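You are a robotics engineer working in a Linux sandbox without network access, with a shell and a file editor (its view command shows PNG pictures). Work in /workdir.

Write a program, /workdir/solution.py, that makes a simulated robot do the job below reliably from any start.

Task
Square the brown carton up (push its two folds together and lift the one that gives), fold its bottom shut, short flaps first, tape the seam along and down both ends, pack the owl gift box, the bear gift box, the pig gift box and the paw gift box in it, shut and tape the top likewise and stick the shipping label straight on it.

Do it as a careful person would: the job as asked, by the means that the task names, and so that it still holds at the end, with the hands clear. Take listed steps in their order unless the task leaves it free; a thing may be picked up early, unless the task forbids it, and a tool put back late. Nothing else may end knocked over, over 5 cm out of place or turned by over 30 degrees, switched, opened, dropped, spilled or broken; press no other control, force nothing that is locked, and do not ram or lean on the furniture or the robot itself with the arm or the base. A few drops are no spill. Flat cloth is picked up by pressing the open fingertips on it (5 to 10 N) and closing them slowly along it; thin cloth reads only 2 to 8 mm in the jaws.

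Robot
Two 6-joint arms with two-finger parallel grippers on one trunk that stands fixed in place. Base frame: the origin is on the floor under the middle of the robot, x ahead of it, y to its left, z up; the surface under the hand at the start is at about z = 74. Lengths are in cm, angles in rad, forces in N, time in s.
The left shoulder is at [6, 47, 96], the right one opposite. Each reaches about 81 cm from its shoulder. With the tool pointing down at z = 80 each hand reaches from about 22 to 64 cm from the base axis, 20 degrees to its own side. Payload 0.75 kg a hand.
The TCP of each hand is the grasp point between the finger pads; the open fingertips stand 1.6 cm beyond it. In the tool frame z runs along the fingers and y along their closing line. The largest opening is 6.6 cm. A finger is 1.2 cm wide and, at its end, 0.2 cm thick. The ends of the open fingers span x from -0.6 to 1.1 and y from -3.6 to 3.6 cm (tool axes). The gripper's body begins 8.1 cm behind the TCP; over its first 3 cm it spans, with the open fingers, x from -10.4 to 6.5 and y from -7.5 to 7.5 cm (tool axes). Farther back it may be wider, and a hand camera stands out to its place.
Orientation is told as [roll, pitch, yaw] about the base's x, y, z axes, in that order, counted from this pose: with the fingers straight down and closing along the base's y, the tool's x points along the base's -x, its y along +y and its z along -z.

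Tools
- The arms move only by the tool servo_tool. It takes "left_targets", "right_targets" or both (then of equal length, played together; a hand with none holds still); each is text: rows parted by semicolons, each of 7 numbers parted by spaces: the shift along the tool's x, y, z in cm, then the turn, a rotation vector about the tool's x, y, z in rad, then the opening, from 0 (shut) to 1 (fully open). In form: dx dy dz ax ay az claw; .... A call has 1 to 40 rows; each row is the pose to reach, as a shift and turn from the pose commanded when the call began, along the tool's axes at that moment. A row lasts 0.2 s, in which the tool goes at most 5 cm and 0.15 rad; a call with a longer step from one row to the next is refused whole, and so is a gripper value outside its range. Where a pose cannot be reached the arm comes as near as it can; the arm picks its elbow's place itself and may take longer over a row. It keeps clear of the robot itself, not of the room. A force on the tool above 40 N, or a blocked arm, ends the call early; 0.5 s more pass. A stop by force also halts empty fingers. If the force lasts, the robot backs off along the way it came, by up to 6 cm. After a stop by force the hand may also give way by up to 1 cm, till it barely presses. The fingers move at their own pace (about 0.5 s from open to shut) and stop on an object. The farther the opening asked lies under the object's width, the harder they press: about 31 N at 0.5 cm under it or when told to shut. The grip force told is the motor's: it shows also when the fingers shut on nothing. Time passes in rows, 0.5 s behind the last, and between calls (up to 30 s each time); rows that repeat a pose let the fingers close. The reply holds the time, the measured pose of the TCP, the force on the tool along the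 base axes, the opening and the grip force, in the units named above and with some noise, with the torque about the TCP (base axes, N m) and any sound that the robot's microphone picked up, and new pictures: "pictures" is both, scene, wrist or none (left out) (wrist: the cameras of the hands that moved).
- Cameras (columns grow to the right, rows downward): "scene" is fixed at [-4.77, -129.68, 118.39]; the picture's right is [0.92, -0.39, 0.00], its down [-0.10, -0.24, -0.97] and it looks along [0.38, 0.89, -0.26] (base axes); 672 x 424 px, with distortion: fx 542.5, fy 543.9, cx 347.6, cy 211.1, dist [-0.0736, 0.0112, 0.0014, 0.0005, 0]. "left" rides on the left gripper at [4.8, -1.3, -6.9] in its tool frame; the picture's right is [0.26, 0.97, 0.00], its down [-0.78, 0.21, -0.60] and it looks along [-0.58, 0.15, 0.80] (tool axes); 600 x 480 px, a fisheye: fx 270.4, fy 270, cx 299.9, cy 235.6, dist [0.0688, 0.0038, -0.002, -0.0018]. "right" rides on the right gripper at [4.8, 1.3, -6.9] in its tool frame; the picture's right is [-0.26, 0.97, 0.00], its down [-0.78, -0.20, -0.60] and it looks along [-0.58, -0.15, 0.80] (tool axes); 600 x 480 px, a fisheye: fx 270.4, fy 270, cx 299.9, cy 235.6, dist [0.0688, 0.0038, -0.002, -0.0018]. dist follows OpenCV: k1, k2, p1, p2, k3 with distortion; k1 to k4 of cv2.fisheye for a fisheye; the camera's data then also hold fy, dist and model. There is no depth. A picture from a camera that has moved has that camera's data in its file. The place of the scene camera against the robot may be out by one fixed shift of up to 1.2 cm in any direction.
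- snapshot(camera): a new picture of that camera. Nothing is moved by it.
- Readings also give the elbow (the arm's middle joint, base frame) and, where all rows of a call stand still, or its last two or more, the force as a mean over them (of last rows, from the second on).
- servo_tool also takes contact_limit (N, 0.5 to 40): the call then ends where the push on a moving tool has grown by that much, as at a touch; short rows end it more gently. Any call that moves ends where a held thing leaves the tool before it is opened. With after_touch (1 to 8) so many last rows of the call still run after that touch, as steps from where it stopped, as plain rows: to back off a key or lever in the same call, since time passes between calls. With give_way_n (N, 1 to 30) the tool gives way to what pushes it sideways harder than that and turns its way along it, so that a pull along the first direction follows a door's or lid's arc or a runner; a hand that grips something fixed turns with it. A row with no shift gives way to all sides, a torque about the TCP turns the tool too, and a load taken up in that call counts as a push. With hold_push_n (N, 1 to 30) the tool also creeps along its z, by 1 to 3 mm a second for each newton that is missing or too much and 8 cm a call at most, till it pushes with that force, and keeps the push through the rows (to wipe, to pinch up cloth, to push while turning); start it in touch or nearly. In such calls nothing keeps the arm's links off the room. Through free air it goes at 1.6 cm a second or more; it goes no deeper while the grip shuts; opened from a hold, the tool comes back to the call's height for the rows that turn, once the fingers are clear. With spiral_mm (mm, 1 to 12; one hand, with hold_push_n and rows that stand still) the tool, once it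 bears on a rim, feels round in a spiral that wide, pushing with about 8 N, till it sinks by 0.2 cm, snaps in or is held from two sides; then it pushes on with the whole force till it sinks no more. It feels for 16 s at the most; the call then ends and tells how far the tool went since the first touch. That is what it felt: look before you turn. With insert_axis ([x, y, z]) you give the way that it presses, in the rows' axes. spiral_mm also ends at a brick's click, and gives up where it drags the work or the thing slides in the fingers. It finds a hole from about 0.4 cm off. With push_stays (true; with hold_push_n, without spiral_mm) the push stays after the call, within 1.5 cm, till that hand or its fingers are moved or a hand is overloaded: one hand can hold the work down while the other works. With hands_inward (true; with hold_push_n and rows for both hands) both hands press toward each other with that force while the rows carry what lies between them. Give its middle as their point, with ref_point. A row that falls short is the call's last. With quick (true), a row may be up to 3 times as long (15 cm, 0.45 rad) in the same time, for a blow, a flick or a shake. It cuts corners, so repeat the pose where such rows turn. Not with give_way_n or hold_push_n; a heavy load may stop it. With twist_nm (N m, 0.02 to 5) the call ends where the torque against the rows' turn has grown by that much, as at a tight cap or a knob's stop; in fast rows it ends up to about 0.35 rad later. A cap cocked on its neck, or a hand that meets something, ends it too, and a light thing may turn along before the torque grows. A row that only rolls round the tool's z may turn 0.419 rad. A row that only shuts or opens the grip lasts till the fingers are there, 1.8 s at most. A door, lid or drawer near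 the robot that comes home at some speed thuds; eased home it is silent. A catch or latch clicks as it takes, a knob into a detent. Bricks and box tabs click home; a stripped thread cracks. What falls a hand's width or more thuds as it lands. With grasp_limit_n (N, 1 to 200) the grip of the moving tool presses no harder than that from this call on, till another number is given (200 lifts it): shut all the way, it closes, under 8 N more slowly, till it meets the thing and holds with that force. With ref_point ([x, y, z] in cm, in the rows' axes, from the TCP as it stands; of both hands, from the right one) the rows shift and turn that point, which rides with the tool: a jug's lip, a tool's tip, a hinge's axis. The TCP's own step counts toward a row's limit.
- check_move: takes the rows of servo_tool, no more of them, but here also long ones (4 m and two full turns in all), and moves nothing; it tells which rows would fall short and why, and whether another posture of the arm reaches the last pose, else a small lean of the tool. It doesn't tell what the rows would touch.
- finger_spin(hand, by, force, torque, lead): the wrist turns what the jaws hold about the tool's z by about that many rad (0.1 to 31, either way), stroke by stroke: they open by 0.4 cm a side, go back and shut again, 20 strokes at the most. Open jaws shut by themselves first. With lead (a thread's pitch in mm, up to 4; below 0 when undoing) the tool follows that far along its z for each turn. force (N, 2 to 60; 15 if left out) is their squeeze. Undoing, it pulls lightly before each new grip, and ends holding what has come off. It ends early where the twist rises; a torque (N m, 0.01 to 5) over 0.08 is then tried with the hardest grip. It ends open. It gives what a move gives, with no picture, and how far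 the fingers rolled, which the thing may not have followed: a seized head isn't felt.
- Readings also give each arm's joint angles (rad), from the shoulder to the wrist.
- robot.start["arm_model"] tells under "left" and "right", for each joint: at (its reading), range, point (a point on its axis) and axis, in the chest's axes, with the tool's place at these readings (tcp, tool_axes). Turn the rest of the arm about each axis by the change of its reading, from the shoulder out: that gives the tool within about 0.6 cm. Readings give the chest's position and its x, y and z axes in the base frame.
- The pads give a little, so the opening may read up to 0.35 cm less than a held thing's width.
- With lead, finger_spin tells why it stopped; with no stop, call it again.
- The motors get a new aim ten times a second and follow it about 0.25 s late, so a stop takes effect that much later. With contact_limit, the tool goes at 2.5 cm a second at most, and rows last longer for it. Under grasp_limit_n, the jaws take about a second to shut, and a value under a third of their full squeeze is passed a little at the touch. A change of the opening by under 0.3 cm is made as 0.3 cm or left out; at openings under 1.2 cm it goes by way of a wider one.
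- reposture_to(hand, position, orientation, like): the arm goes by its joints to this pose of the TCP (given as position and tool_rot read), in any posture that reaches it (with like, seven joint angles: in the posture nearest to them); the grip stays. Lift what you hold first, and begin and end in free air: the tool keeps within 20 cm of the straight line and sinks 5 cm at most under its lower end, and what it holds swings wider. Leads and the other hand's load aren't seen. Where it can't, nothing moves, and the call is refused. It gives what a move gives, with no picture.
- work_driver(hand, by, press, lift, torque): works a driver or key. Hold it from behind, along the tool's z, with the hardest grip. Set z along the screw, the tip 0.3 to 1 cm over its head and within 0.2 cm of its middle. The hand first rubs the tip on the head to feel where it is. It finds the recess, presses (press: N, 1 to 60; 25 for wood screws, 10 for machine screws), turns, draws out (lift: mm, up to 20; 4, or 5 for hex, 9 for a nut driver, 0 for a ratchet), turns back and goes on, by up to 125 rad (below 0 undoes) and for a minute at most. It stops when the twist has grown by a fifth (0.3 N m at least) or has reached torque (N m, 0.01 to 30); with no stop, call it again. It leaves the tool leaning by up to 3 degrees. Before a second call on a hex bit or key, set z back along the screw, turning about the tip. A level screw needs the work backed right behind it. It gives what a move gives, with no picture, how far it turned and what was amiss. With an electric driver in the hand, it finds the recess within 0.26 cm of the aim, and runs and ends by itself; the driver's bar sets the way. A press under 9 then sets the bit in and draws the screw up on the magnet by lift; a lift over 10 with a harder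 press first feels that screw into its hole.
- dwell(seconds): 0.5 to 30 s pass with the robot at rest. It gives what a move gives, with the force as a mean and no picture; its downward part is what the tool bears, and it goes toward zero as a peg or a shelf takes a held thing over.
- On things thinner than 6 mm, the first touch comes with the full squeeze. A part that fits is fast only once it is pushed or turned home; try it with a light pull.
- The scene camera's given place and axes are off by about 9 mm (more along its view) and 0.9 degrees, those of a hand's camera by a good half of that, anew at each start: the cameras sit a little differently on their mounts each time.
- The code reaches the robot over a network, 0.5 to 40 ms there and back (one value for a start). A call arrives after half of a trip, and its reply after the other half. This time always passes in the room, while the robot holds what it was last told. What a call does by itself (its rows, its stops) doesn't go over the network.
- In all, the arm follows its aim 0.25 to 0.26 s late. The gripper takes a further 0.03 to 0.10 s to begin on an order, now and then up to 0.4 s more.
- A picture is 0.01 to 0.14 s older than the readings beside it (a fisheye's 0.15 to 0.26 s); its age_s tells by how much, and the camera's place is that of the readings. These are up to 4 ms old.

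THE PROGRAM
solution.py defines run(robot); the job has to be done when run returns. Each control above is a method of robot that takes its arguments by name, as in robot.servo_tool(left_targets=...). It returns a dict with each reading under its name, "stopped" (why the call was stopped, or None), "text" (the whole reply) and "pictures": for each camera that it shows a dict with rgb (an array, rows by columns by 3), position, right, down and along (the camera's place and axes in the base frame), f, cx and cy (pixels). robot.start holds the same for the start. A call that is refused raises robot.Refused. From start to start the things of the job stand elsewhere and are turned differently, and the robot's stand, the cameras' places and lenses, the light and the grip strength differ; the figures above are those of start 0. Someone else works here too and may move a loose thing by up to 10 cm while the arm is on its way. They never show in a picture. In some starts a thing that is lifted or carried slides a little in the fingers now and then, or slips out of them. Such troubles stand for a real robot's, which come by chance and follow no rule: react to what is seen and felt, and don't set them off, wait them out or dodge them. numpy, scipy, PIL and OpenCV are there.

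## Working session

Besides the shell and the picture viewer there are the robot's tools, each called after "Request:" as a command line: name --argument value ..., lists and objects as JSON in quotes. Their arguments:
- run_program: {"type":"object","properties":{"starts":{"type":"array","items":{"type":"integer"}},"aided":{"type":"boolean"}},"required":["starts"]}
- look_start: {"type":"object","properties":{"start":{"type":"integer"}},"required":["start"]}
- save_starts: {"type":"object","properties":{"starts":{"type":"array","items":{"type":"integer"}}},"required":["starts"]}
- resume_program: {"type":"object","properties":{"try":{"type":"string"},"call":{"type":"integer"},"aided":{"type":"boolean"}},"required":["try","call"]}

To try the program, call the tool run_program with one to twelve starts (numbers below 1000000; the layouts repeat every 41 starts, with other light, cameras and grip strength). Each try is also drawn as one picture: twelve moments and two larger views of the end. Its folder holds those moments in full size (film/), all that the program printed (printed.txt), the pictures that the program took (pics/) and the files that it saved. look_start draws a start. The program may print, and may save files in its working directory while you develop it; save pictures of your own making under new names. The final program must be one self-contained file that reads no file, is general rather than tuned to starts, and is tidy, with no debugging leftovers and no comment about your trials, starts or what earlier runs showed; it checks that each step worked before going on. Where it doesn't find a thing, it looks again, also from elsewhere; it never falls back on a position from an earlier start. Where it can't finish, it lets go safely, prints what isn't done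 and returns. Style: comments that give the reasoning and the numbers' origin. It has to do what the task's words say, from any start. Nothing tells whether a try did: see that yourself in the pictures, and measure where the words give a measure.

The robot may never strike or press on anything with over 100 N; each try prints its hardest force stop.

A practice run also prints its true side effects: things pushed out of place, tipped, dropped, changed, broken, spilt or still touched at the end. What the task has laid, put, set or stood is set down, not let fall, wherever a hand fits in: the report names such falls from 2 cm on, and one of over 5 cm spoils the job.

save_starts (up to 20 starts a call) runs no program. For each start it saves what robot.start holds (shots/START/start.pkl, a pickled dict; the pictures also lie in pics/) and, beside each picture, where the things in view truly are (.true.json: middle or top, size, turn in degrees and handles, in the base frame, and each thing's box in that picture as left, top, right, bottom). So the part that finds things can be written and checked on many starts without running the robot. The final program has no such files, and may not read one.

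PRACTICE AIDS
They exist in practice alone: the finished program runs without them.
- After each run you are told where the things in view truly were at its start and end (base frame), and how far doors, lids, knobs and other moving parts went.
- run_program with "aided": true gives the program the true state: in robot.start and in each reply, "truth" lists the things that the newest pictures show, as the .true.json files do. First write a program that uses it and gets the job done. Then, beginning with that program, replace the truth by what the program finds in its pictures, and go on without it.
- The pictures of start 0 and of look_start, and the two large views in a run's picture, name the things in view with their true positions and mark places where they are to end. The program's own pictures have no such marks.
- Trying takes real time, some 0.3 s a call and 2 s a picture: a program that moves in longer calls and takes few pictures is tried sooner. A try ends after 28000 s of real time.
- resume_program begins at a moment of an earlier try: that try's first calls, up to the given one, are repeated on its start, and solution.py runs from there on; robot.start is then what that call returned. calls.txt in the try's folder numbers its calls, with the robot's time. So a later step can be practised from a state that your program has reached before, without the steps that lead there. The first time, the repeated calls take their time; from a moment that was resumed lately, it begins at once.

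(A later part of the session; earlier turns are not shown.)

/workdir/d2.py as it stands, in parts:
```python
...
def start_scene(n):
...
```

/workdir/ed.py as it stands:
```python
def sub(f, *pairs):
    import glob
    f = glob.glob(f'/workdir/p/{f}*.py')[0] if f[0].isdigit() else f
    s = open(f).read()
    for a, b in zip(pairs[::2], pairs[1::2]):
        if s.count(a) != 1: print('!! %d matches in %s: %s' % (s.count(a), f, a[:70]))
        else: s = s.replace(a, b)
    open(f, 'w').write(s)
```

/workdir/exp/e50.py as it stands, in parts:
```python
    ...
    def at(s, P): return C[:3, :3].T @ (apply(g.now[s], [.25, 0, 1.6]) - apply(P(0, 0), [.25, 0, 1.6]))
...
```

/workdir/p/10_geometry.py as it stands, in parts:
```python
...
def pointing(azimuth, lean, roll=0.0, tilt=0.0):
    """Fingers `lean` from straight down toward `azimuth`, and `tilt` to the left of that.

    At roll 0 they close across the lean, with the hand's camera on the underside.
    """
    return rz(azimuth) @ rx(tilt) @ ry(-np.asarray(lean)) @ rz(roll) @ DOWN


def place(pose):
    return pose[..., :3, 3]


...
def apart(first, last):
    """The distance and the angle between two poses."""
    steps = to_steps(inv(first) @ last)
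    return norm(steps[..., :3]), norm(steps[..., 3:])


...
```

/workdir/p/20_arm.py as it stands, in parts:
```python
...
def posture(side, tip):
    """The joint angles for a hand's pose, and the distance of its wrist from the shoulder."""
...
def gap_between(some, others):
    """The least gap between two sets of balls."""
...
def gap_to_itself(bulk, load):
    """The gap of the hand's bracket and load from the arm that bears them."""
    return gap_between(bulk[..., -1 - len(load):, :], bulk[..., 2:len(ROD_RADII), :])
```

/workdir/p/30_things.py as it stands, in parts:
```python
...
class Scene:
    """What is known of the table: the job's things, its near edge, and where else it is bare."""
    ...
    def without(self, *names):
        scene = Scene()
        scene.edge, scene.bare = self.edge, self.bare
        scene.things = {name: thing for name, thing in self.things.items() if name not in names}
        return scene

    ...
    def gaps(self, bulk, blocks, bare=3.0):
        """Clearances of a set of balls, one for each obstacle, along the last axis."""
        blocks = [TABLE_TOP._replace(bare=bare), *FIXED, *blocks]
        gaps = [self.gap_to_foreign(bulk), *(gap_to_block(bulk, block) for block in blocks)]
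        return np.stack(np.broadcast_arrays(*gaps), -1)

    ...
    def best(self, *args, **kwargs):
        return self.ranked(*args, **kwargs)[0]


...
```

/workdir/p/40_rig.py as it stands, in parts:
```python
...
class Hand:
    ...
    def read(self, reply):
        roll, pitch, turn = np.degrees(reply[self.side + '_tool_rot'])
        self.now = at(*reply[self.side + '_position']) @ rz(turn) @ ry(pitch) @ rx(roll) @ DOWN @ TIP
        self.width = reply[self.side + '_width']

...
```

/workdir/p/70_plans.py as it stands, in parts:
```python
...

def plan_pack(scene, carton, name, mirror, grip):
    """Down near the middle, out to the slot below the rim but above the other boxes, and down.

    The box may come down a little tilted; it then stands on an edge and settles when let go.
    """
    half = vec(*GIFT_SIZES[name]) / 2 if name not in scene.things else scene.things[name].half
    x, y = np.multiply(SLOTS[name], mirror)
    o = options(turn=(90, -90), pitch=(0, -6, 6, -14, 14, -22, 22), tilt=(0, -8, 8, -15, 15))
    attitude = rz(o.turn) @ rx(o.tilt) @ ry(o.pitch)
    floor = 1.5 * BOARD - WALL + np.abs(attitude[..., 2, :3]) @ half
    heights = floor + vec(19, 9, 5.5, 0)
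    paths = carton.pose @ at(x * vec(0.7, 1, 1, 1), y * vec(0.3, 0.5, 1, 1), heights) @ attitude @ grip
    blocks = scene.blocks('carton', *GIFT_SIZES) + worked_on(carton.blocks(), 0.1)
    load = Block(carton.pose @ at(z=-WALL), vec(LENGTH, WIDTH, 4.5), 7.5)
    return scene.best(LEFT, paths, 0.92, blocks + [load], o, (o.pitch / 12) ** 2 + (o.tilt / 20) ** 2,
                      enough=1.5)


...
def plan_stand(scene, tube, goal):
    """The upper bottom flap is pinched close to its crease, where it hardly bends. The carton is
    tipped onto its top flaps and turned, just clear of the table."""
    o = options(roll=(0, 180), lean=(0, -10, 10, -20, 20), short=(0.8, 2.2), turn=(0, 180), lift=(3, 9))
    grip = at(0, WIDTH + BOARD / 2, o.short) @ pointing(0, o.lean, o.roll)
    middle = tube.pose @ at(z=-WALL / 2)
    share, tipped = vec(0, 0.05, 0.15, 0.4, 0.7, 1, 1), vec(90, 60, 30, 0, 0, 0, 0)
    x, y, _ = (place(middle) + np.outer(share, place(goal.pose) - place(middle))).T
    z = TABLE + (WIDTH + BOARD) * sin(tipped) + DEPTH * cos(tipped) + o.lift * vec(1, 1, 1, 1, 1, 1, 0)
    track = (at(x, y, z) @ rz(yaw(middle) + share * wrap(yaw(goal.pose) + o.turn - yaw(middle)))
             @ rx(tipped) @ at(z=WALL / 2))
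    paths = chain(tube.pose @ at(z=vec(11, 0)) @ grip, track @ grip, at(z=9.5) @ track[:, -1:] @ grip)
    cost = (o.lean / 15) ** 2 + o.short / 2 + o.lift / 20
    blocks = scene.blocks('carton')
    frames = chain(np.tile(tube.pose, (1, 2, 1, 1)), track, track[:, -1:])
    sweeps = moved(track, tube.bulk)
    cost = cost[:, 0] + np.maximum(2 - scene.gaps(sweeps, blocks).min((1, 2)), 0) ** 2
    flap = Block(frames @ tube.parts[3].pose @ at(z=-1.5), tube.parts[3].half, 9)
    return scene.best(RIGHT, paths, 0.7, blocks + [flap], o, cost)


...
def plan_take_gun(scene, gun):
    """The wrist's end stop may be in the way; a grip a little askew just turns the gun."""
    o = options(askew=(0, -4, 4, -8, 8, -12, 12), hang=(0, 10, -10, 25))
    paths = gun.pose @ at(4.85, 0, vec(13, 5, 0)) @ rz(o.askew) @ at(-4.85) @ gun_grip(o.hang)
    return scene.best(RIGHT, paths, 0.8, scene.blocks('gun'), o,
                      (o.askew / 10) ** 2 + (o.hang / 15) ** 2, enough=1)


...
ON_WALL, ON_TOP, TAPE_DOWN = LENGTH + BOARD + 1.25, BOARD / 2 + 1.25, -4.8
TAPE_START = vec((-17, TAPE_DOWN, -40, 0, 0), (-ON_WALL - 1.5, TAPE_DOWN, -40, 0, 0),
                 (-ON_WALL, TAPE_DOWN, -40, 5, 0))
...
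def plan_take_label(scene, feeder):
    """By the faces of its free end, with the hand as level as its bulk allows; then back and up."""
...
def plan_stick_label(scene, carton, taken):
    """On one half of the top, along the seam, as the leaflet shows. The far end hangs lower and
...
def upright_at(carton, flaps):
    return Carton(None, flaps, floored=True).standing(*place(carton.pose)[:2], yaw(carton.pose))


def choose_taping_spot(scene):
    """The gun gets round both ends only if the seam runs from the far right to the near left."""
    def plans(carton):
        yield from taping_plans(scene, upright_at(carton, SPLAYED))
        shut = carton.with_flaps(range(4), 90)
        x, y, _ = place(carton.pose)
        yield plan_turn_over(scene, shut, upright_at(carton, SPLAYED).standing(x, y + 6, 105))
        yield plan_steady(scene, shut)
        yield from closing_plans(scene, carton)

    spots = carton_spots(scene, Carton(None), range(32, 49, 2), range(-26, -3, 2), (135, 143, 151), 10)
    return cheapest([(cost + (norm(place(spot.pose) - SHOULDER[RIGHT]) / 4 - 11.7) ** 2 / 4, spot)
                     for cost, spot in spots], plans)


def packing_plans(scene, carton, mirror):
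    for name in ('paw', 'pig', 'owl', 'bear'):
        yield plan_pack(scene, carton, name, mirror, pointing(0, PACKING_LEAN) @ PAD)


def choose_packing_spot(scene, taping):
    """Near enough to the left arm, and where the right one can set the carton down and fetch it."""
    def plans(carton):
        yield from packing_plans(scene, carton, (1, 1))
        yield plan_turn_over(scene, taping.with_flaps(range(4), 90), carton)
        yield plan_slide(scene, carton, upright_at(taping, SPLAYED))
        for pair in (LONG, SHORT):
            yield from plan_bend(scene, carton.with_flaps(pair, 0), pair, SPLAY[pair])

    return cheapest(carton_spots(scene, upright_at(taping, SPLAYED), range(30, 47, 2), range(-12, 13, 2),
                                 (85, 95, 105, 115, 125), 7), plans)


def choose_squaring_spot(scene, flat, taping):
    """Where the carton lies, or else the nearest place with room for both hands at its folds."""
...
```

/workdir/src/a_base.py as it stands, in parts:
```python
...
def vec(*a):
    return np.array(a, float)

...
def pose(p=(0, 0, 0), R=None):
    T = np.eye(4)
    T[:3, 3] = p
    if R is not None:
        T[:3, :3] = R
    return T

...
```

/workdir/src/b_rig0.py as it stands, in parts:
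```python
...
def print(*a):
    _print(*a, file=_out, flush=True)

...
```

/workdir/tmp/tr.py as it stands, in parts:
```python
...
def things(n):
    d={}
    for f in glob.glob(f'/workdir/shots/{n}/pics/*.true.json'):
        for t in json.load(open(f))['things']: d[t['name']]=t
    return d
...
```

```bash
cd /workdir; python3 - <<'EOF'
from ed import sub
sub('70',"spots.append((3 + np.hypot","spots.append((6 + np.hypot")
EOF
cat >> truth.py <<'EOF'
_ranked = Scene.ranked
def ranked(self, side, paths, claw, blocks, choices, cost=0.0, load=NOTHING, beside=NOTHING, enough=2.0, count=1):
    import sys
    plans = _ranked(self, side, paths, claw, blocks, choices, cost, load, beside, enough, count)
    fr = sys._getframe(1)
    while fr and not fr.f_code.co_name.startswith('plan_'): fr = fr.f_back
    name = fr.f_code.co_name[5:] if fr else '?'
    for p in plans:
        def why(p=p):
            q, span = posture(side, p.path); r = []
            J = np.minimum(q - JOINT_LOW, JOINT_HIGH - q) / 4; i, j = np.unravel_index(J.argmin(), J.shape); r.append((J.min(), f'q{j + 1}@{i}'))
            r.append(((REACH - span).min(), f'reach@{span.argmax()}'))
            if np.abs(np.diff(q, axis=0)).max(initial=0) > 120: r.append((-9, 'jump'))
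            bl = [b for b in blocks if b.pose.ndim < 4]
            g = np.stack([self.gaps(p.swept[:, [k]], bl) for k in range(p.swept.shape[1])]); k, i, j = np.unravel_index(g.argmin(), g.shape)
            part = 'arm' if k < 13 else 'finger' if k < 35 else 'cam' if k == 35 else 'rail' if k < 46 else 'body' if k < 52 else 'dummy' if k < 55 else 'load'
            what = ['foreign', 'table', 'bench', 'post', 'foot', 'foot'][j] if j < 6 else 'x'.join('%.0f' % (2 * h) for h in bl[j - 6].half)
            r.append((g.min(), f'{part}-{what}@{i}'))
            r.append((gap_to_itself(p.swept, load).min(), 'self')); g = gap_between(p.swept, beside); r.append((g.min(), f'beside@{g.argmin()}'))
            return min(r)
        p.choice._why = why; p.choice._name = name
    return plans
Scene.ranked = ranked
def tell(p, opts=True):
    r, w = p.choice._why()
    return f"{p.choice._name}/{p.side[0]} {p.room:.1f} {w if r < p.room + .01 else 'other'}" + (' ' + ' '.join(f'{k[:4]}={v:g}' for k, v in vars(p.choice).items() if k[0] != '_') if opts else '')
EOF
cat > tmp/pl.py <<'EOF'
exec(open('/workdir/d2.py').read())
def one(n):
    S,sc=start_scene(n); sc.bare[np.ix_(MAP_X<70,MAP_Y<-42)]=20
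    e=sc.without(*GIFT_SIZES); t=time.time(); out=f'{n} '
    f=lambda th,ps: '(%d,%d,%d) '%(*place(th.pose)[:2].round(),round(yaw(th.pose)))+', '.join(tell(p,0) for p in ps if p.room<LIM)+' | '
    try:
        T,a=choose_taping_spot(e); out+='T'+f(T,a)
        P,b=choose_packing_spot(e,T); out+='P'+f(P,b)
        F,c=choose_squaring_spot(e,e.things['carton'],T); out+=('F' if F is e.things['carton'] else 'DRAG%.0f/%.0f'%apart(F.pose,e.things['carton'].pose))+f(F,c)
        l=plan_take_label(e.without('carton'),e.things['feeder']); d=[l,*plan_stick_label(e,upright_at(T,SPLAYED),l.choice),plan_take_gun(e.without('carton'),e.things['gun'])]
        out+=', '.join(tell(p,0) for p in d if p.room<LIM)
        if len(ns)==1: out+='\n'+'\n'.join(tell(p) for p in a+b+c+d if p.room<1.5)
    except Trouble as x: out+=str(x)
    return out+' %.0fs'%(time.time()-t)
ns=eval(sys.argv[1]); LIM=float(sys.argv[2])
from multiprocessing import Pool
for o in Pool(2).imap(one,ns): print(o,flush=True)
EOF
export OMP_NUM_THREADS=1 OPENBLAS_NUM_THREADS=1; timeout 100 python3 tmp/pl.py "[16]" -9;  timeout 450 python3 tmp/pl.py "[0,2,4,5,9,11,12,22,26,29,30,34,36,37,38,39]" 0.3
```

```text
16 T(36,-10,143)  | P(34,4,95)  | F(41,-7,-13)  | 
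tape/r 1.0 load-bench@15 only=0
tape/r 1.0 load-bench@15 only=0
turn_over/r 0.6 q5@7 pitc=28 leve=8 high=20 late=0 flap=1
tape/r 0.6 reach@0 only=0
bend/l 1.4 reach@0 lean=42 tilt=15 roll=-180
bend/l 0.0 finger-0x16x18@9 lean=20 tilt=0 roll=-135
bend/r 0.9 finger-0x16x18@9 lean=8 tilt=0 roll=-135
pack/l 0.9 rail-0x16x8@3 turn=90 pitc=0 tilt=-8
square/l 1.2 finger-26x0x16@2 x=0 lean=40 swin=20 roll=90
square/r 1.4 finger-foreign@1 x=0 lean=35 swin=0 roll=-90
stand/r -0.7 rail-bench@0 roll=180 lean=0 shor=0.8 turn=0 lift=3
stick_label/l 1.3 rail-bench@4 half=-3.8
take_gun/r 0.4 q6@0 aske=4 hang=0 17s
0 T(36,-10,143) bend/l 0.0 finger-0x16x18@9 | P(34,4,95)  | DRAG7/0(36,-26,0) stand/r -0.7 rail-bench@0 |  13s
2 T(44,-10,135) tape/r -0.8 reach@12, turn_over/r -1.1 reach@9, tape/r -2.4 reach@12, bend/l 0.0 finger-0x16x18@9, bend/r -0.1 finger-0x16x18@9 | P(40,8,95) turn_over/r -0.0 reach@9 | DRAG6/24(48,-13,24)  |  14s
4 T(36,-10,143) bend/l 0.0 finger-0x16x18@9 | P(36,6,95)  | DRAG15/0(35,-16,6) stand/r -0.7 rail-bench@0 |  16s
5 T(36,-10,143) bend/l 0.0 finger-0x16x18@9 | P(36,6,95)  | DRAG16/24(37,-4,-10) stand/r -0.7 rail-bench@0 |  16s
9 T(36,-10,143) bend/l 0.0 finger-0x16x18@9 | P(34,4,95)  | DRAG12/0(38,-26,-8) stand/r -0.7 rail-bench@0 |  17s
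11 T(34,-14,135) tape/r 0.2 reach@12, bend/l 0.0 finger-0x16x18@9 | P(32,-12,115) pack/l -1.9 finger-0x16x10@3, pack/l -5.3 reach@0, pack/l -1.8 finger-0x16x8@3, pack/l -5.6 reach@0, turn_over/r -0.1 q5@7 | DRAG8/24(33,-27,0) stand/r -0.7 rail-bench@0 |  12s
12 T(36,-14,135) bend/l 0.0 finger-0x16x18@9 | P(34,4,95)  | DRAG12/0(34,-27,3) stand/r -0.7 rail-bench@1 |  17s
22 T(38,-14,135) bend/l 0.0 finger-0x16x18@9 | P(34,6,95)  | DRAG10/24(38,-21,16) stand/r -0.7 rail-bench@0 |  10s
26 T(34,-14,135) tape/r 0.2 reach@12, bend/l 0.0 finger-0x16x18@9 | P(30,-4,95) pack/l -0.4 rail-0x16x8@3, pack/l -0.0 reach@0 | DRAG1/12(35,-28,-12) square/l -0.0 other, stand/r -0.7 rail-bench@0 |  9s
29 T(40,-14,135) turn_over/r 0.0 q5@7, bend/l 0.0 finger-0x16x18@9 | P(38,8,95)  | DRAG7/0(48,-24,-1)  |  11s
30 T(36,-10,143) bend/l 0.0 finger-0x16x18@9 | P(34,4,95)  | F(42,-16,15) stand/r -0.7 rail-bench@0 |  16s
34 T(36,-14,135) bend/l 0.0 finger-0x16x18@9 | P(34,8,95)  | DRAG7/24(35,-26,9) stand/r -0.7 rail-bench@0 |  13s
36 T(36,-10,143) bend/l 0.0 finger-0x16x18@9 | P(34,6,95)  | DRAG9/0(37,-19,9) square/l -0.6 other, stand/r -0.7 rail-bench@0 |  15s
37 T(34,-14,135) tape/r 0.2 reach@12, bend/l 0.0 finger-0x16x18@9 | P(30,-12,85) pack/l -1.5 rail-0x16x8@3, pack/l -2.3 reach@0, pack/l -0.5 rail-0x16x8@3, pack/l -0.6 q2@3, bend/l -0.4 reach@8 | DRAG7/12(34,-24,-6) stand/r -0.7 rail-bench@0 |  10s
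38 T(40,-14,135) turn_over/r 0.0 q5@7, bend/l 0.0 finger-0x16x18@9 | P(38,8,95)  | DRAG12/0(44,-13,24) stand/r -0.7 rail-bench@0 |  14s
39 T(36,-8,143) tape/r -0.2 load-foreign@1, tape/r -0.2 load-foreign@1, tape/r -0.1 reach@12 | P(32,6,95)  | DRAG4/24(40,-3,20) square/l -0.6 other, stand/r -0.7 rail-bench@0 |  21s
```

```bash
cd /workdir; python3 - <<'EOF'
from ed import sub
sub('70',"def plan_pack(scene, carton, name, mirror, grip):","def plan_pack(scene, carton, name, side, mirror, grip):",
"return scene.best(LEFT, paths, 0.92,","return scene.best(side, paths, 0.92,",
"""def packing_plans(scene, carton, mirror):
    for name in ('paw', 'pig', 'owl', 'bear'):
        yield plan_pack(scene, carton, name, mirror,""","""def packing_plans(scene, carton, side, mirror):
    for name in ('paw', 'pig', 'owl', 'bear'):
        yield plan_pack(scene, carton, name, side, mirror,""",
"def choose_packing_spot(scene, taping):","def choose_packing_spot(scene, taping, side=LEFT):",
"packing_plans(scene, carton, (1, 1))","packing_plans(scene, carton, side, (1, 1))",
"range(30, 47, 2), range(-12, 13, 2),\n                                 (85, 95, 105, 115, 125), 7)","range(28, 47, 2), range(-18, 13, 2),\n                                 (85, 95, 105, 115, 125, 135), 5.5)",
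"(135, 143, 151), 10)","(127, 135, 143, 151), 7.5)",
"tube.pose @ at(z=vec(11, 0)) @ grip,","tube.pose @ at(0, vec(0.5, 0), vec(11, 0)) @ slanted,",
"""    middle = tube.pose @ at(z=-WALL / 2)
""","""    slanted = at(0, WIDTH + BOARD / 2, o.short) @ pointing(0, o.lean, o.roll, -10)  # clears the bench
    middle = tube.pose @ at(z=-WALL / 2)
""","scene.best(RIGHT, paths, 0.7, blocks + [flap]","scene.best(RIGHT, paths, 0.9, blocks + [flap]",
"TAPE_START = vec((-17,","TAPE_START = vec((-16,")
sub('tmp/pl.py',"        F,c=","        P,b2=choose_packing_spot(e,T,RIGHT); out+='PR'+f(P,b2); b+=b2\n        F,c=",
"if p.room<LIM)+' | '","if p.room<LIM and 'finger-0x16x18' not in tell(p,0))+' | '")
EOF
export OMP_NUM_THREADS=1 OPENBLAS_NUM_THREADS=1; timeout 550 python3 tmp/pl.py "[0,2,11,22,26,29,36,37,38,39]" 0.3
```

```text
0 T(36,-10,143)  | P(34,4,95)  | PR(34,-8,85)  | DRAG7/0(36,-26,0)  |  22s
2 T(42,-12,135) turn_over/r -0.0 q5@7, tape/r -0.6 reach@12 | P(40,8,95)  | PR(40,-8,85)  | DRAG9/0(42,-18,0)  |  27s
11 T(34,-14,135) tape/r 0.2 reach@12 | P(30,-14,85) pack/l -2.0 finger-0x16x8@3, pack/l -2.9 reach@0, pack/l -0.6 rail-0x16x8@3, pack/l -2.6 q2@3, bend/l -2.0 reach@8 | PR(32,-16,105) turn_over/r 0.1 q5@7 | DRAG8/24(33,-27,0)  |  19s
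22 T(36,-12,143) turn_over/r 0.3 q5@7 | P(34,6,95)  | PR(34,-6,85)  | DRAG10/24(38,-21,16)  |  20s
26 T(34,-14,135) tape/r 0.2 reach@12 | P(30,-4,95) pack/l -0.4 rail-0x16x8@3, pack/l -0.0 reach@0 | PR(30,-10,85)  | DRAG1/12(35,-28,-12) square/l -0.0 other |  15s
29 T(38,-14,135)  | P(36,8,95)  | PR(36,-8,85)  | DRAG13/0(39,-24,-1)  |  24s
36 T(36,-10,143)  | P(32,6,95)  | PR(32,-2,85)  | DRAG9/0(37,-19,9) square/l -0.6 other |  23s
37 T(34,-14,135) tape/r 0.2 reach@12 | P(30,-12,85) pack/l -1.5 rail-0x16x8@3, pack/l -2.3 reach@0, pack/l -0.5 rail-0x16x8@3, pack/l -0.6 q2@3, bend/l -0.4 reach@8 | PR(30,-14,95)  | DRAG7/12(34,-24,-6)  |  21s
38 T(36,-10,143)  | P(36,8,95)  | PR(38,-8,85)  | DRAG12/0(44,-13,24)  |  28s
39 T(36,-8,143) tape/r -0.2 load-foreign@0, tape/r -0.2 load-foreign@1, tape/r -0.1 reach@12 | P(32,6,95)  | PR(32,-2,85)  | DRAG4/24(40,-3,20) square/l -0.6 other |  36s
```

```bash
cd /workdir && wc p/*.py && cat p/10_geometry.py p/20_arm.py
```

```text
  141   543  4125 p/10_geometry.py
  114   801  5301 p/20_arm.py
  237  1396 10516 p/30_things.py
  229  1363 11314 p/40_rig.py
  116   773  6453 p/50_view.py
  414  3275 22158 p/70_plans.py
 1251  8151 59867 total
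"""Makes up a flat carton, packs four gift boxes in it, tapes it shut and labels it.

The parts of this file, in order: geometry, the arms' kinematics and bulk, the things and the
room that they leave, driving the arms, seeing, planning each step, and the job itself.

Lengths are in cm, angles in degrees, forces in N. A pose is a 4 x 4 matrix, or an array of
them: planning lays out every way of doing a step as an array [option, waypoint] and rates them
all at once. A hand's pose is that of the point between the ends of its fingers.
"""
import itertools
from collections import namedtuple
from functools import partial
from types import SimpleNamespace

import cv2
import numpy as np
from scipy import ndimage
from scipy.spatial.transform import Rotation


class Trouble(Exception):
    """A step can't be done as things stand, or didn't work."""


def expect(condition, complaint):
    if not condition:
        raise Trouble(complaint)


# ==== Geometry ====================================================================================

X, Y, Z = np.eye(3)
inv = np.linalg.inv


def norm(vectors):
    return np.sqrt(np.einsum('...i,...i', vectors, vectors))


def vec(*numbers):
    return np.array(numbers, float)


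def sin(angle):
    return np.sin(np.radians(angle))


def cos(angle):
    return np.cos(np.radians(angle))


def atan2(y, x):
    return np.degrees(np.arctan2(y, x))


def wrap(angle, period=360):
    return (angle + period / 2) % period - period / 2


def at(x=0.0, y=0.0, z=0.0):
    """The pose that shifts by x, y, z."""
    shift = np.stack(np.broadcast_arrays(x, y, z), -1)
    pose = np.tile(np.eye(4), shift.shape[:-1] + (1, 1))
    pose[..., :3, 3] = shift
    return pose


def about(axis, angle):
    """The pose that turns about axis 0, 1 or 2."""
    pose = at(np.zeros(np.shape(angle)))
    i, j = (axis + 1) % 3, (axis + 2) % 3
    pose[..., i, i] = pose[..., j, j] = cos(angle)
    pose[..., j, i] = sin(angle)
    pose[..., i, j] = -pose[..., j, i]
    return pose


rx, ry, rz = (partial(about, axis) for axis in range(3))
DOWN = ry(180)  # the tool's axes at orientation [0, 0, 0]


def pointing(azimuth, lean, roll=0.0, tilt=0.0):
    """Fingers `lean` from straight down toward `azimuth`, and `tilt` to the left of that.

    At roll 0 they close across the lean, with the hand's camera on the underside.
    """
    return rz(azimuth) @ rx(tilt) @ ry(-np.asarray(lean)) @ rz(roll) @ DOWN


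def place(pose):
    return pose[..., :3, 3]


def yaw(pose):
    return atan2(pose[..., 1, 0], pose[..., 0, 0])


def apply(pose, points):
    """Points [n, 3] given in the pose's frame, in the frame that the pose is given in."""
    return np.asarray(points) @ np.swapaxes(pose[..., :3, :3], -1, -2) + pose[..., None, :3, 3]


def to_steps(pose):
    """A pose as six numbers: its shift and its rotation vector."""
    turn = Rotation.from_matrix(pose[..., :3, :3].reshape(-1, 3, 3)).as_rotvec(degrees=True)
    return np.concatenate([place(pose), turn.reshape(place(pose).shape)], -1)


def from_steps(steps):
    steps = np.asarray(steps, float)
    pose = at(steps[..., 0], steps[..., 1], steps[..., 2])
    turn = Rotation.from_rotvec(steps[..., 3:].reshape(-1, 3), degrees=True).as_matrix()
    pose[..., :3, :3] = turn.reshape(steps.shape[:-1] + (3, 3))
    return pose


def blend(first, last, share):
    return first @ from_steps(np.multiply.outer(share, to_steps(inv(first) @ last)))


def apart(first, last):
    """The distance and the angle between two poses."""
    steps = to_steps(inv(first) @ last)
    return norm(steps[..., :3]), norm(steps[..., 3:])


def lattice(*ranges):
    return np.array(list(itertools.product(*ranges)), float)


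def options(**ranges):
    """Every combination of the values; each is a column, to broadcast against waypoints."""
    return SimpleNamespace(**dict(zip(ranges, lattice(*ranges.values()).T[..., None])))


def chain(*paths):
    """Paths [option, waypoint] joined end to end."""
    count = max(len(path) for path in paths)
    return np.concatenate([np.broadcast_to(path, (count,) + path.shape[1:]) for path in paths], 1)


# ==== The arms ====================================================================================
# Lengths and ranges are those of robot.start["arm_model"]. Of the seven joints that are read the
# third never moves and is left out. The wrist is kept bent one way (joint 5 above zero), so that
# each pose has one posture and no move passes the straight wrist, where the joints would jump.

SIDES = LEFT, RIGHT = 'left', 'right'
OTHER = {LEFT: RIGHT, RIGHT: LEFT}
MIRROR = {LEFT: -1, RIGHT: 1}
SHOULDER = {LEFT: vec(6, 47, 96), RIGHT: vec(6, -47, 96)}
UPPER_ARM, CRANK, FOREARM = np.hypot(30, 6), atan2(6, 30), 30.0
REACH = 60.0  # shoulder to wrist; the arm is straight at 60.6
JOINT_LOW, JOINT_HIGH = vec(-175, -104, 11, -175, 6, -175), vec(175, 70, 178, 175, 126, 175)
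TIP = at(0.25, 0, 1.6)  # from the TCP to the point between the fingers' ends
WRIST_TO_TIP = ry(90) @ at(z=19.97) @ TIP


def links(side, joints):
    """Poses of the upper arm's crank, the elbow, the wrist and the fingertips."""
    q = np.moveaxis(joints, -1, 0)
    m = MIRROR[side]
    crank = at(*SHOULDER[side]) @ rz(m * q[0]) @ ry(q[1]) @ at(z=30)
    elbow = crank @ at(6) @ ry(q[2] - 90)
    wrist = elbow @ at(FOREARM) @ rx(m * q[3]) @ ry(q[4]) @ rx(m * q[5])
    return crank, elbow, wrist, wrist @ WRIST_TO_TIP


def tip_at(side, joints):
    return links(side, joints)[-1]


def posture(side, tip):
    """The joint angles for a hand's pose, and the distance of its wrist from the shoulder."""
    wrist = at(*-SHOULDER[side]) @ tip @ inv(WRIST_TO_TIP)
    x, y, z = np.moveaxis(place(wrist), -1, 0)
    span = norm(place(wrist))
    bend = np.degrees(np.arccos(np.clip(
        (span ** 2 - UPPER_ARM ** 2 - FOREARM ** 2) / (2 * UPPER_ARM * FOREARM), -1, 1)))
    waist = atan2(y, x)
    lean = atan2(np.hypot(x, y), z) - atan2(FOREARM * sin(bend), UPPER_ARM + FOREARM * cos(bend))
    w = ry(90 - lean - bend) @ rz(-waist) @ wrist
    m = MIRROR[side]
    return np.stack([m * waist, lean - CRANK, bend + CRANK,
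                     m * atan2(w[..., 1, 0], -w[..., 2, 0]),
                     np.degrees(np.arccos(np.clip(w[..., 0, 0], -1, 1))),
                     m * atan2(w[..., 0, 1], w[..., 0, 2])], -1), span


def joint_room(joints, span):
    """How far a posture is from its limits, with 4 degrees counted like 1 cm of clearance."""
    return np.minimum(np.minimum(joints - JOINT_LOW, JOINT_HIGH - joints).min(-1) / 4, REACH - span)


# Bulk is told by balls: x, y, z, radius and depth, which is how far behind the fingertips the ball
# lies. What is carried has depth 0, like the fingertips: it may touch what is worked on.

def balls(centres, radius, depth=0.0):
    centres = np.asarray(centres, float)
    ones = np.ones(centres.shape[:-1])
    return np.concatenate([centres, np.stack([ones * radius, ones * depth], -1)], -1)


def moved(pose, bulk):
    return balls(apply(pose, bulk[..., :3]), bulk[..., 3], bulk[..., 4])


def hand_part(*rows):
    rows = np.array(rows, float)
    return balls(rows[:, :3], rows[:, 3], -rows[:, 2])


NOTHING = np.zeros((0, 5))
# A finger is a wedge: its back flares by 22 degrees, its sides by 12.
FINGER = hand_part(*[(x, r, z, r) for x in (-0.4, 0.4) for r, z in
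                     ((0.3, -0.3), (0.5, -1.3), (0.8, -2.6), (1.25, -4.3), (1.9, -6.6))],
                   (-0.2, 2, -8.8, 2.1))
# The rail that the fingers run on, the motor behind it, and the bracket opposite the camera.
PALM = hand_part(*[(x, y, -11, 1.7) for x in (-1.15, 0.65) for y in np.linspace(-6.2, 6.2, 5)],
                 *[(-0.25, 0, z, 3.2) for z in (-13.6, -16.1, -18.6, -21.6)],
                 (3, 0, -10.4, 1.5), (-4.8, 0, -14.1, 2),
                 (-10, -1, -11.2, 1.5), (-10, 1, -11.2, 1.5), (-8.9, 0, -13.2, 2.9))
CAMERA = {side: vec(4.8, 1.3 * MIRROR[side], -6.9) - place(TIP) for side in SIDES}
ROD_RADII = [3.2] * 3 + [2.4] * 4 + [3.6, 3.2] + [2.4] * 4  # from the wrist toward the shoulder


def hand_bulk(side, claw, load=NOTHING):
    finger = FINGER + vec(0, 3.3 * claw, 0, 0, 0)
    camera = hand_part((*CAMERA[side] + (0.5, 0, -0.7), 1.4))
    return np.vstack([finger, finger * (1, -1, 1, 1, 1), camera, PALM, load])


def arm_bulk(side, joints, claw, load=NOTHING):
    """The balls of the forearm and upper arm, then those of the hand and its load."""
    crank, elbow, wrist, tip = links(side, joints)
    crank, elbow, wrist = (place(link)[..., None, :] for link in (crank, elbow, wrist))
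    share = np.linspace(0, 1, 8)[:, None]
    rods = np.concatenate([wrist + share * (elbow - wrist),
                           crank + share[:5] * (SHOULDER[side] - crank)], -2)
    return np.concatenate([balls(rods, ROD_RADII, 99), moved(tip, hand_bulk(side, claw, load))], -2)


def gap_between(some, others):
    """The least gap between two sets of balls."""
    a, b = some[..., :3], others[..., :3]
    square = ((a * a).sum(-1)[..., None] + (b * b).sum(-1)[..., None, :]
              - 2 * a @ np.swapaxes(b, -1, -2))
    gaps = np.sqrt(np.maximum(square, 0)) - some[..., 3, None] - others[..., None, :, 3]
    return gaps.min((-1, -2), initial=99)


def gap_to_itself(bulk, load):
    """The gap of the hand's bracket and load from the arm that bears them."""
    return gap_between(bulk[..., -1 - len(load):, :], bulk[..., 2:len(ROD_RADII), :])
```

```bash
cd /workdir && cat p/30_things.py
```

```text
# ==== The things ==================================================================================
# Their measures were taken from the things themselves.

TABLE = 74.0

# A block is a solid cuboid. Balls whose depth is under `bare` may touch it.
Block = namedtuple('Block', 'pose half bare', defaults=[-1.0])


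def gap_to_block(bulk, block):
    out = np.abs(apply(inv(block.pose), bulk[..., :3])) - block.half
    deepest = np.maximum(np.maximum(out[..., 0], out[..., 1]), out[..., 2])
    gaps = norm(np.maximum(out, 0)) + np.minimum(deepest, 0) - bulk[..., 3]
    return np.where(bulk[..., 4] < block.bare, 99, gaps).min(-1)


def worked_on(blocks, bare):
    return [block._replace(bare=bare) for block in blocks]


def filling(half, radius):
    """Balls that line a cuboid from within, its corners included."""
    inner = np.maximum(np.asarray(half) - 0.6 * radius, 0)
    grid = lattice(*(np.linspace(-h, h, int(np.ceil(h / radius / 1.3)) + 1) for h in inner))
    return balls(grid[np.isclose(np.abs(grid), inner).any(1)], radius)


class Thing:
    """Something with a pose. `parts` are its blocks in its own frame."""
    parts = ()

    def __init__(self, pose):
        self.pose = pose

    def but(self, **changes):
        twin = object.__new__(type(self))
        vars(twin).update(vars(self), **changes)
        return twin

    def blocks(self):
        return [part._replace(pose=self.pose @ part.pose) for part in self.parts]


GIFT_SIZES = {'owl': (9.2, 5.4, 4.2), 'bear': (7.0, 5.0, 3.2),
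              'pig': (5.2, 5.2, 3.4), 'paw': (5.2, 5.2, 2.8)}


class Gift(Thing):
    """A gift box. Its frame is at its middle, with z up."""

    def __init__(self, pose, size):
        super().__init__(pose)
        self.half = vec(*size) / 2
        self.parts = [Block(at(), self.half)]
        self.bulk = filling(self.half, 0.9)


class Feeder(Thing):
    """The feeder. Its frame is at the middle of the label's free end, with x along the label."""
    HEIGHT, LABEL_LENGTH, LABEL_WIDTH = 7.5, 11.4, 7.6
    parts = [Block(at(8.3, 0, -3.8), vec(5.9, 6.0, 3.75)), Block(at(1.2), vec(1.2, 3.8, 0.05))]


class Gun(Thing):
    """The tape gun. Its frame is at the middle of the handle, with x toward the nose and z along
    the roll's axis, which is upright while it lies on the table."""
    HEIGHT, WEIGHT = 2.9, 4.0
    BALANCE, HUB, ROLLER = vec(11, 1.5, 0), vec(12.6, 2.45, 0), vec(23.45, -3.3, 0)
    parts = [Block(at(0.25), vec(6.3, 1.0, 1.6)), Block(at(21, -1), vec(4.0, 3.6, 2.9)),
             Block(at(*HUB), vec(5.5, 3.3, 2.9)), Block(at(*HUB), vec(3.3, 5.5, 2.9))]
    bulk = np.vstack([balls(lattice((-4.5, -1, 2.5), [0], [0]), 1.9),
                      balls(HUB + place(rz(np.arange(0, 360, 60)) @ at(3)), 3.0),
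                      balls([(19.5, -1, 0), (22.5, -2.3, 0), (22.5, 0.5, 0)], 2.7)])


# The carton: half its inner length and width, its walls' height from crease to crease, the length
# of a flap, and the board's thickness.
LENGTH, WIDTH, WALL, FLAP, BOARD = 11.0, 8.0, 10.1, 8.0, 0.35
DEPTH = WALL / 2 + FLAP  # from the middle of a wall to the end of its flap
SHORT, LONG = (0, 1), (2, 3)  # the flaps at +x and -x, and at -y and +y


class Flat(Thing):
    """The carton as it comes. Its frame is on the table under the middle of its lower long wall,
    with x toward the top flaps and y toward the left fold."""
    MIDDLE, HALF = at(0, -WIDTH, 0.6), vec(DEPTH, LENGTH + WIDTH, 0.6)
    parts = [Block(MIDDLE, HALF)]
    bulk = moved(MIDDLE, filling(HALF, 1.0))


class Carton(Thing):
    """The squared carton. Its frame is in the middle of the rim that is worked on, level with the
    long flaps' creases, with x along the seam and z out of the carton.

    `flaps` are the angles of that rim's flaps, 0 when straight and 90 when shut. `floored` says
    that the other end is shut, `skew` by how much the walls are out of square.
    """
    HALVES = WIDTH, WIDTH, LENGTH, LENGTH

    def __init__(self, pose, flaps=(0, 0, 0, 0), floored=False, skew=0.0):
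        super().__init__(pose)
        self.flaps, self.floored, self.skew = vec(*flaps), floored, skew

    @property
    def height(self):
        return WALL + (BOARD / 2 if self.floored else FLAP)

    def standing(self, x, y, azimuth):
        return self.but(pose=at(x, y, TABLE + self.height) @ rz(azimuth))

    def with_flaps(self, pair, angle):
        flaps = self.flaps.copy()
        flaps[list(pair)] = angle
        return self.but(flaps=flaps)

    @property
    def creases(self):
        """A frame at the middle of each flap's crease: x points inward, z out of the carton.
        The short flaps are creased one board lower, so that the long ones can lie on them."""
        ends = rz(vec(180, 0)) @ at(-LENGTH) @ rz(self.skew) @ at(-BOARD / 2, 0, -BOARD)
        sides = rz(vec(90, -90) + self.skew) @ at(-WIDTH) @ rz(-self.skew) @ at(-BOARD / 2)
        return np.concatenate([ends, sides])

    @property
    def parts(self):
        """The four flaps, then the four walls."""
        creases, down = self.creases, self.height / 2
        flaps, walls = creases @ ry(self.flaps) @ at(z=FLAP / 2), creases @ at(z=-down)
        return ([Block(p, vec(BOARD / 2, h, FLAP / 2)) for p, h in zip(flaps, self.HALVES)]
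                + [Block(p, vec(BOARD / 2, h, down)) for p, h in zip(walls, self.HALVES)])

    @property
    def bulk(self):
        top = FLAP * max(0, cos(self.flaps).max())
        half = vec(LENGTH + BOARD, WIDTH + BOARD, (top + self.height) / 2)
        return moved(at(z=top - half[2]), filling(half, 2.5))


# ==== The room that is left =======================================================================

# The robot's own bench, the arms' feet and the post behind them.
FIXED = [Block(at(-2.5, 0, 80.3), vec(20.5, 60, 3)), Block(at(-22, 3, 125), vec(5, 9, 45)),
         Block(at(5, 47, 88), vec(9, 9, 5)), Block(at(5, -47, 88), vec(9, 9, 5))]
TABLE_TOP = Block(at(50, 0, TABLE - 50), vec(200, 200, 50))
MAP_X, MAP_Y = np.arange(10, 95, 0.5), np.arange(-95, 70, 0.5)

# One way of doing a step: the hand and its waypoints, the least clearance on the way, how much is
# wrong with it in all, the balls that it sweeps, and the values of the options that it took.
Plan = namedtuple('Plan', 'side path room cost swept choice')


def least_room(plans):
    return min(plan.room for plan in plans)


class Scene:
    """What is known of the table: the job's things, its near edge, and where else it is bare."""

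    def __init__(self):
        self.things = {}
        self.edge = vec(0, 17)  # x = edge[0] * y + edge[1]
        # Distance from the nearest foreign thing. Until the table has been seen it is taken to
        # be covered with them, about 20 cm high.
        self.bare = np.full((len(MAP_X), len(MAP_Y)), -9.0)

    def blocks(self, *left_out):
        return [block for name, thing in self.things.items() if name not in left_out
                for block in thing.blocks()]

    def without(self, *names):
        scene = Scene()
        scene.edge, scene.bare = self.edge, self.bare
        scene.things = {name: thing for name, thing in self.things.items() if name not in names}
        return scene

    def inside_edge(self, points):
        return points[..., 0] - np.polyval(self.edge, points[..., 1])

    def gap_to_foreign(self, bulk):
        """Of foreign things only the ground is known. They are taken to rise from it at 2 in 1,
        which is steeper than the leaflet that leans behind the work."""
        i = np.clip((bulk[..., 0] - MAP_X[0]) * 2, 0, len(MAP_X) - 1).astype(int)
        j = np.clip((bulk[..., 1] - MAP_Y[0]) * 2, 0, len(MAP_Y) - 1).astype(int)
        rise = np.maximum(bulk[..., 2] - TABLE - 2, 0)
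        return (0.9 * self.bare[i, j] + 0.45 * rise - bulk[..., 3]).min(-1)

    def gaps(self, bulk, blocks, bare=3.0):
        """Clearances of a set of balls, one for each obstacle, along the last axis."""
        blocks = [TABLE_TOP._replace(bare=bare), *FIXED, *blocks]
        gaps = [self.gap_to_foreign(bulk), *(gap_to_block(bulk, block) for block in blocks)]
        return np.stack(np.broadcast_arrays(*gaps), -1)

    def ranked(self, side, paths, claw, blocks, choices, cost=0.0, load=NOTHING, beside=NOTHING,
               enough=2.0, count=1):
        """The best few of the paths. Each clearance under `enough` adds to an option's cost.

        `beside` are the other arm's balls. Options are looked at in the order of what their
        joints alone cost, until none that is left can be better.
        """
        joints, span = posture(side, paths)
        jumps = np.abs(np.diff(joints, axis=1)).max((1, 2), initial=0) > 120
        slack = np.where(jumps, -9, joint_room(joints, span).min(1))
        floor = np.ravel(cost) + np.maximum(enough - slack, 0) ** 2
        order, plans = np.argsort(floor), []
        for first in range(0, len(order), 24):
            batch = order[first:first + 24]
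            if len(plans) == count and floor[batch[0]] >= plans[-1].cost - 0.3:
                break
            bulk = arm_bulk(side, joints[batch], claw, load)
            these = [b._replace(pose=b.pose[batch]) if b.pose.ndim == 4 else b for b in blocks]
            gaps = np.column_stack([self.gaps(bulk, these).min(1),
                                    gap_to_itself(bulk, load).min(1),
                                    gap_between(bulk, beside).min(1)])
            costs = floor[batch] + (np.maximum(enough - gaps, 0) ** 2).sum(1)
            plans += [Plan(side, paths[i], min(slack[i], gaps[k].min()), costs[k], bulk[k],
                           SimpleNamespace(**{name: v[i, 0] for name, v in vars(choices).items()}))
                      for k, i in enumerate(batch)]
            plans = sorted(plans, key=lambda plan: plan.cost)[:count]
        return plans

    def best(self, *args, **kwargs):
        return self.ranked(*args, **kwargs)[0]


def tightened(plan, room, enough=2.0):
    """The plan with one more clearance taken into account."""
    return plan._replace(room=min(plan.room, room), cost=plan.cost + max(enough - room, 0) ** 2)


def best_pair(lefts, rights):
    """Of two hands' plans, played together, the pair that goes best. Each arm may be 1 cm from
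    where it is read, so they keep 1 cm more from each other than from things."""
    pairs = [(left, tightened(right, gap_between(left.swept, right.swept).min() - 1))
             for left in lefts for right in rights]
    return min(pairs, key=lambda pair: pair[0].cost + pair[1].cost)
```

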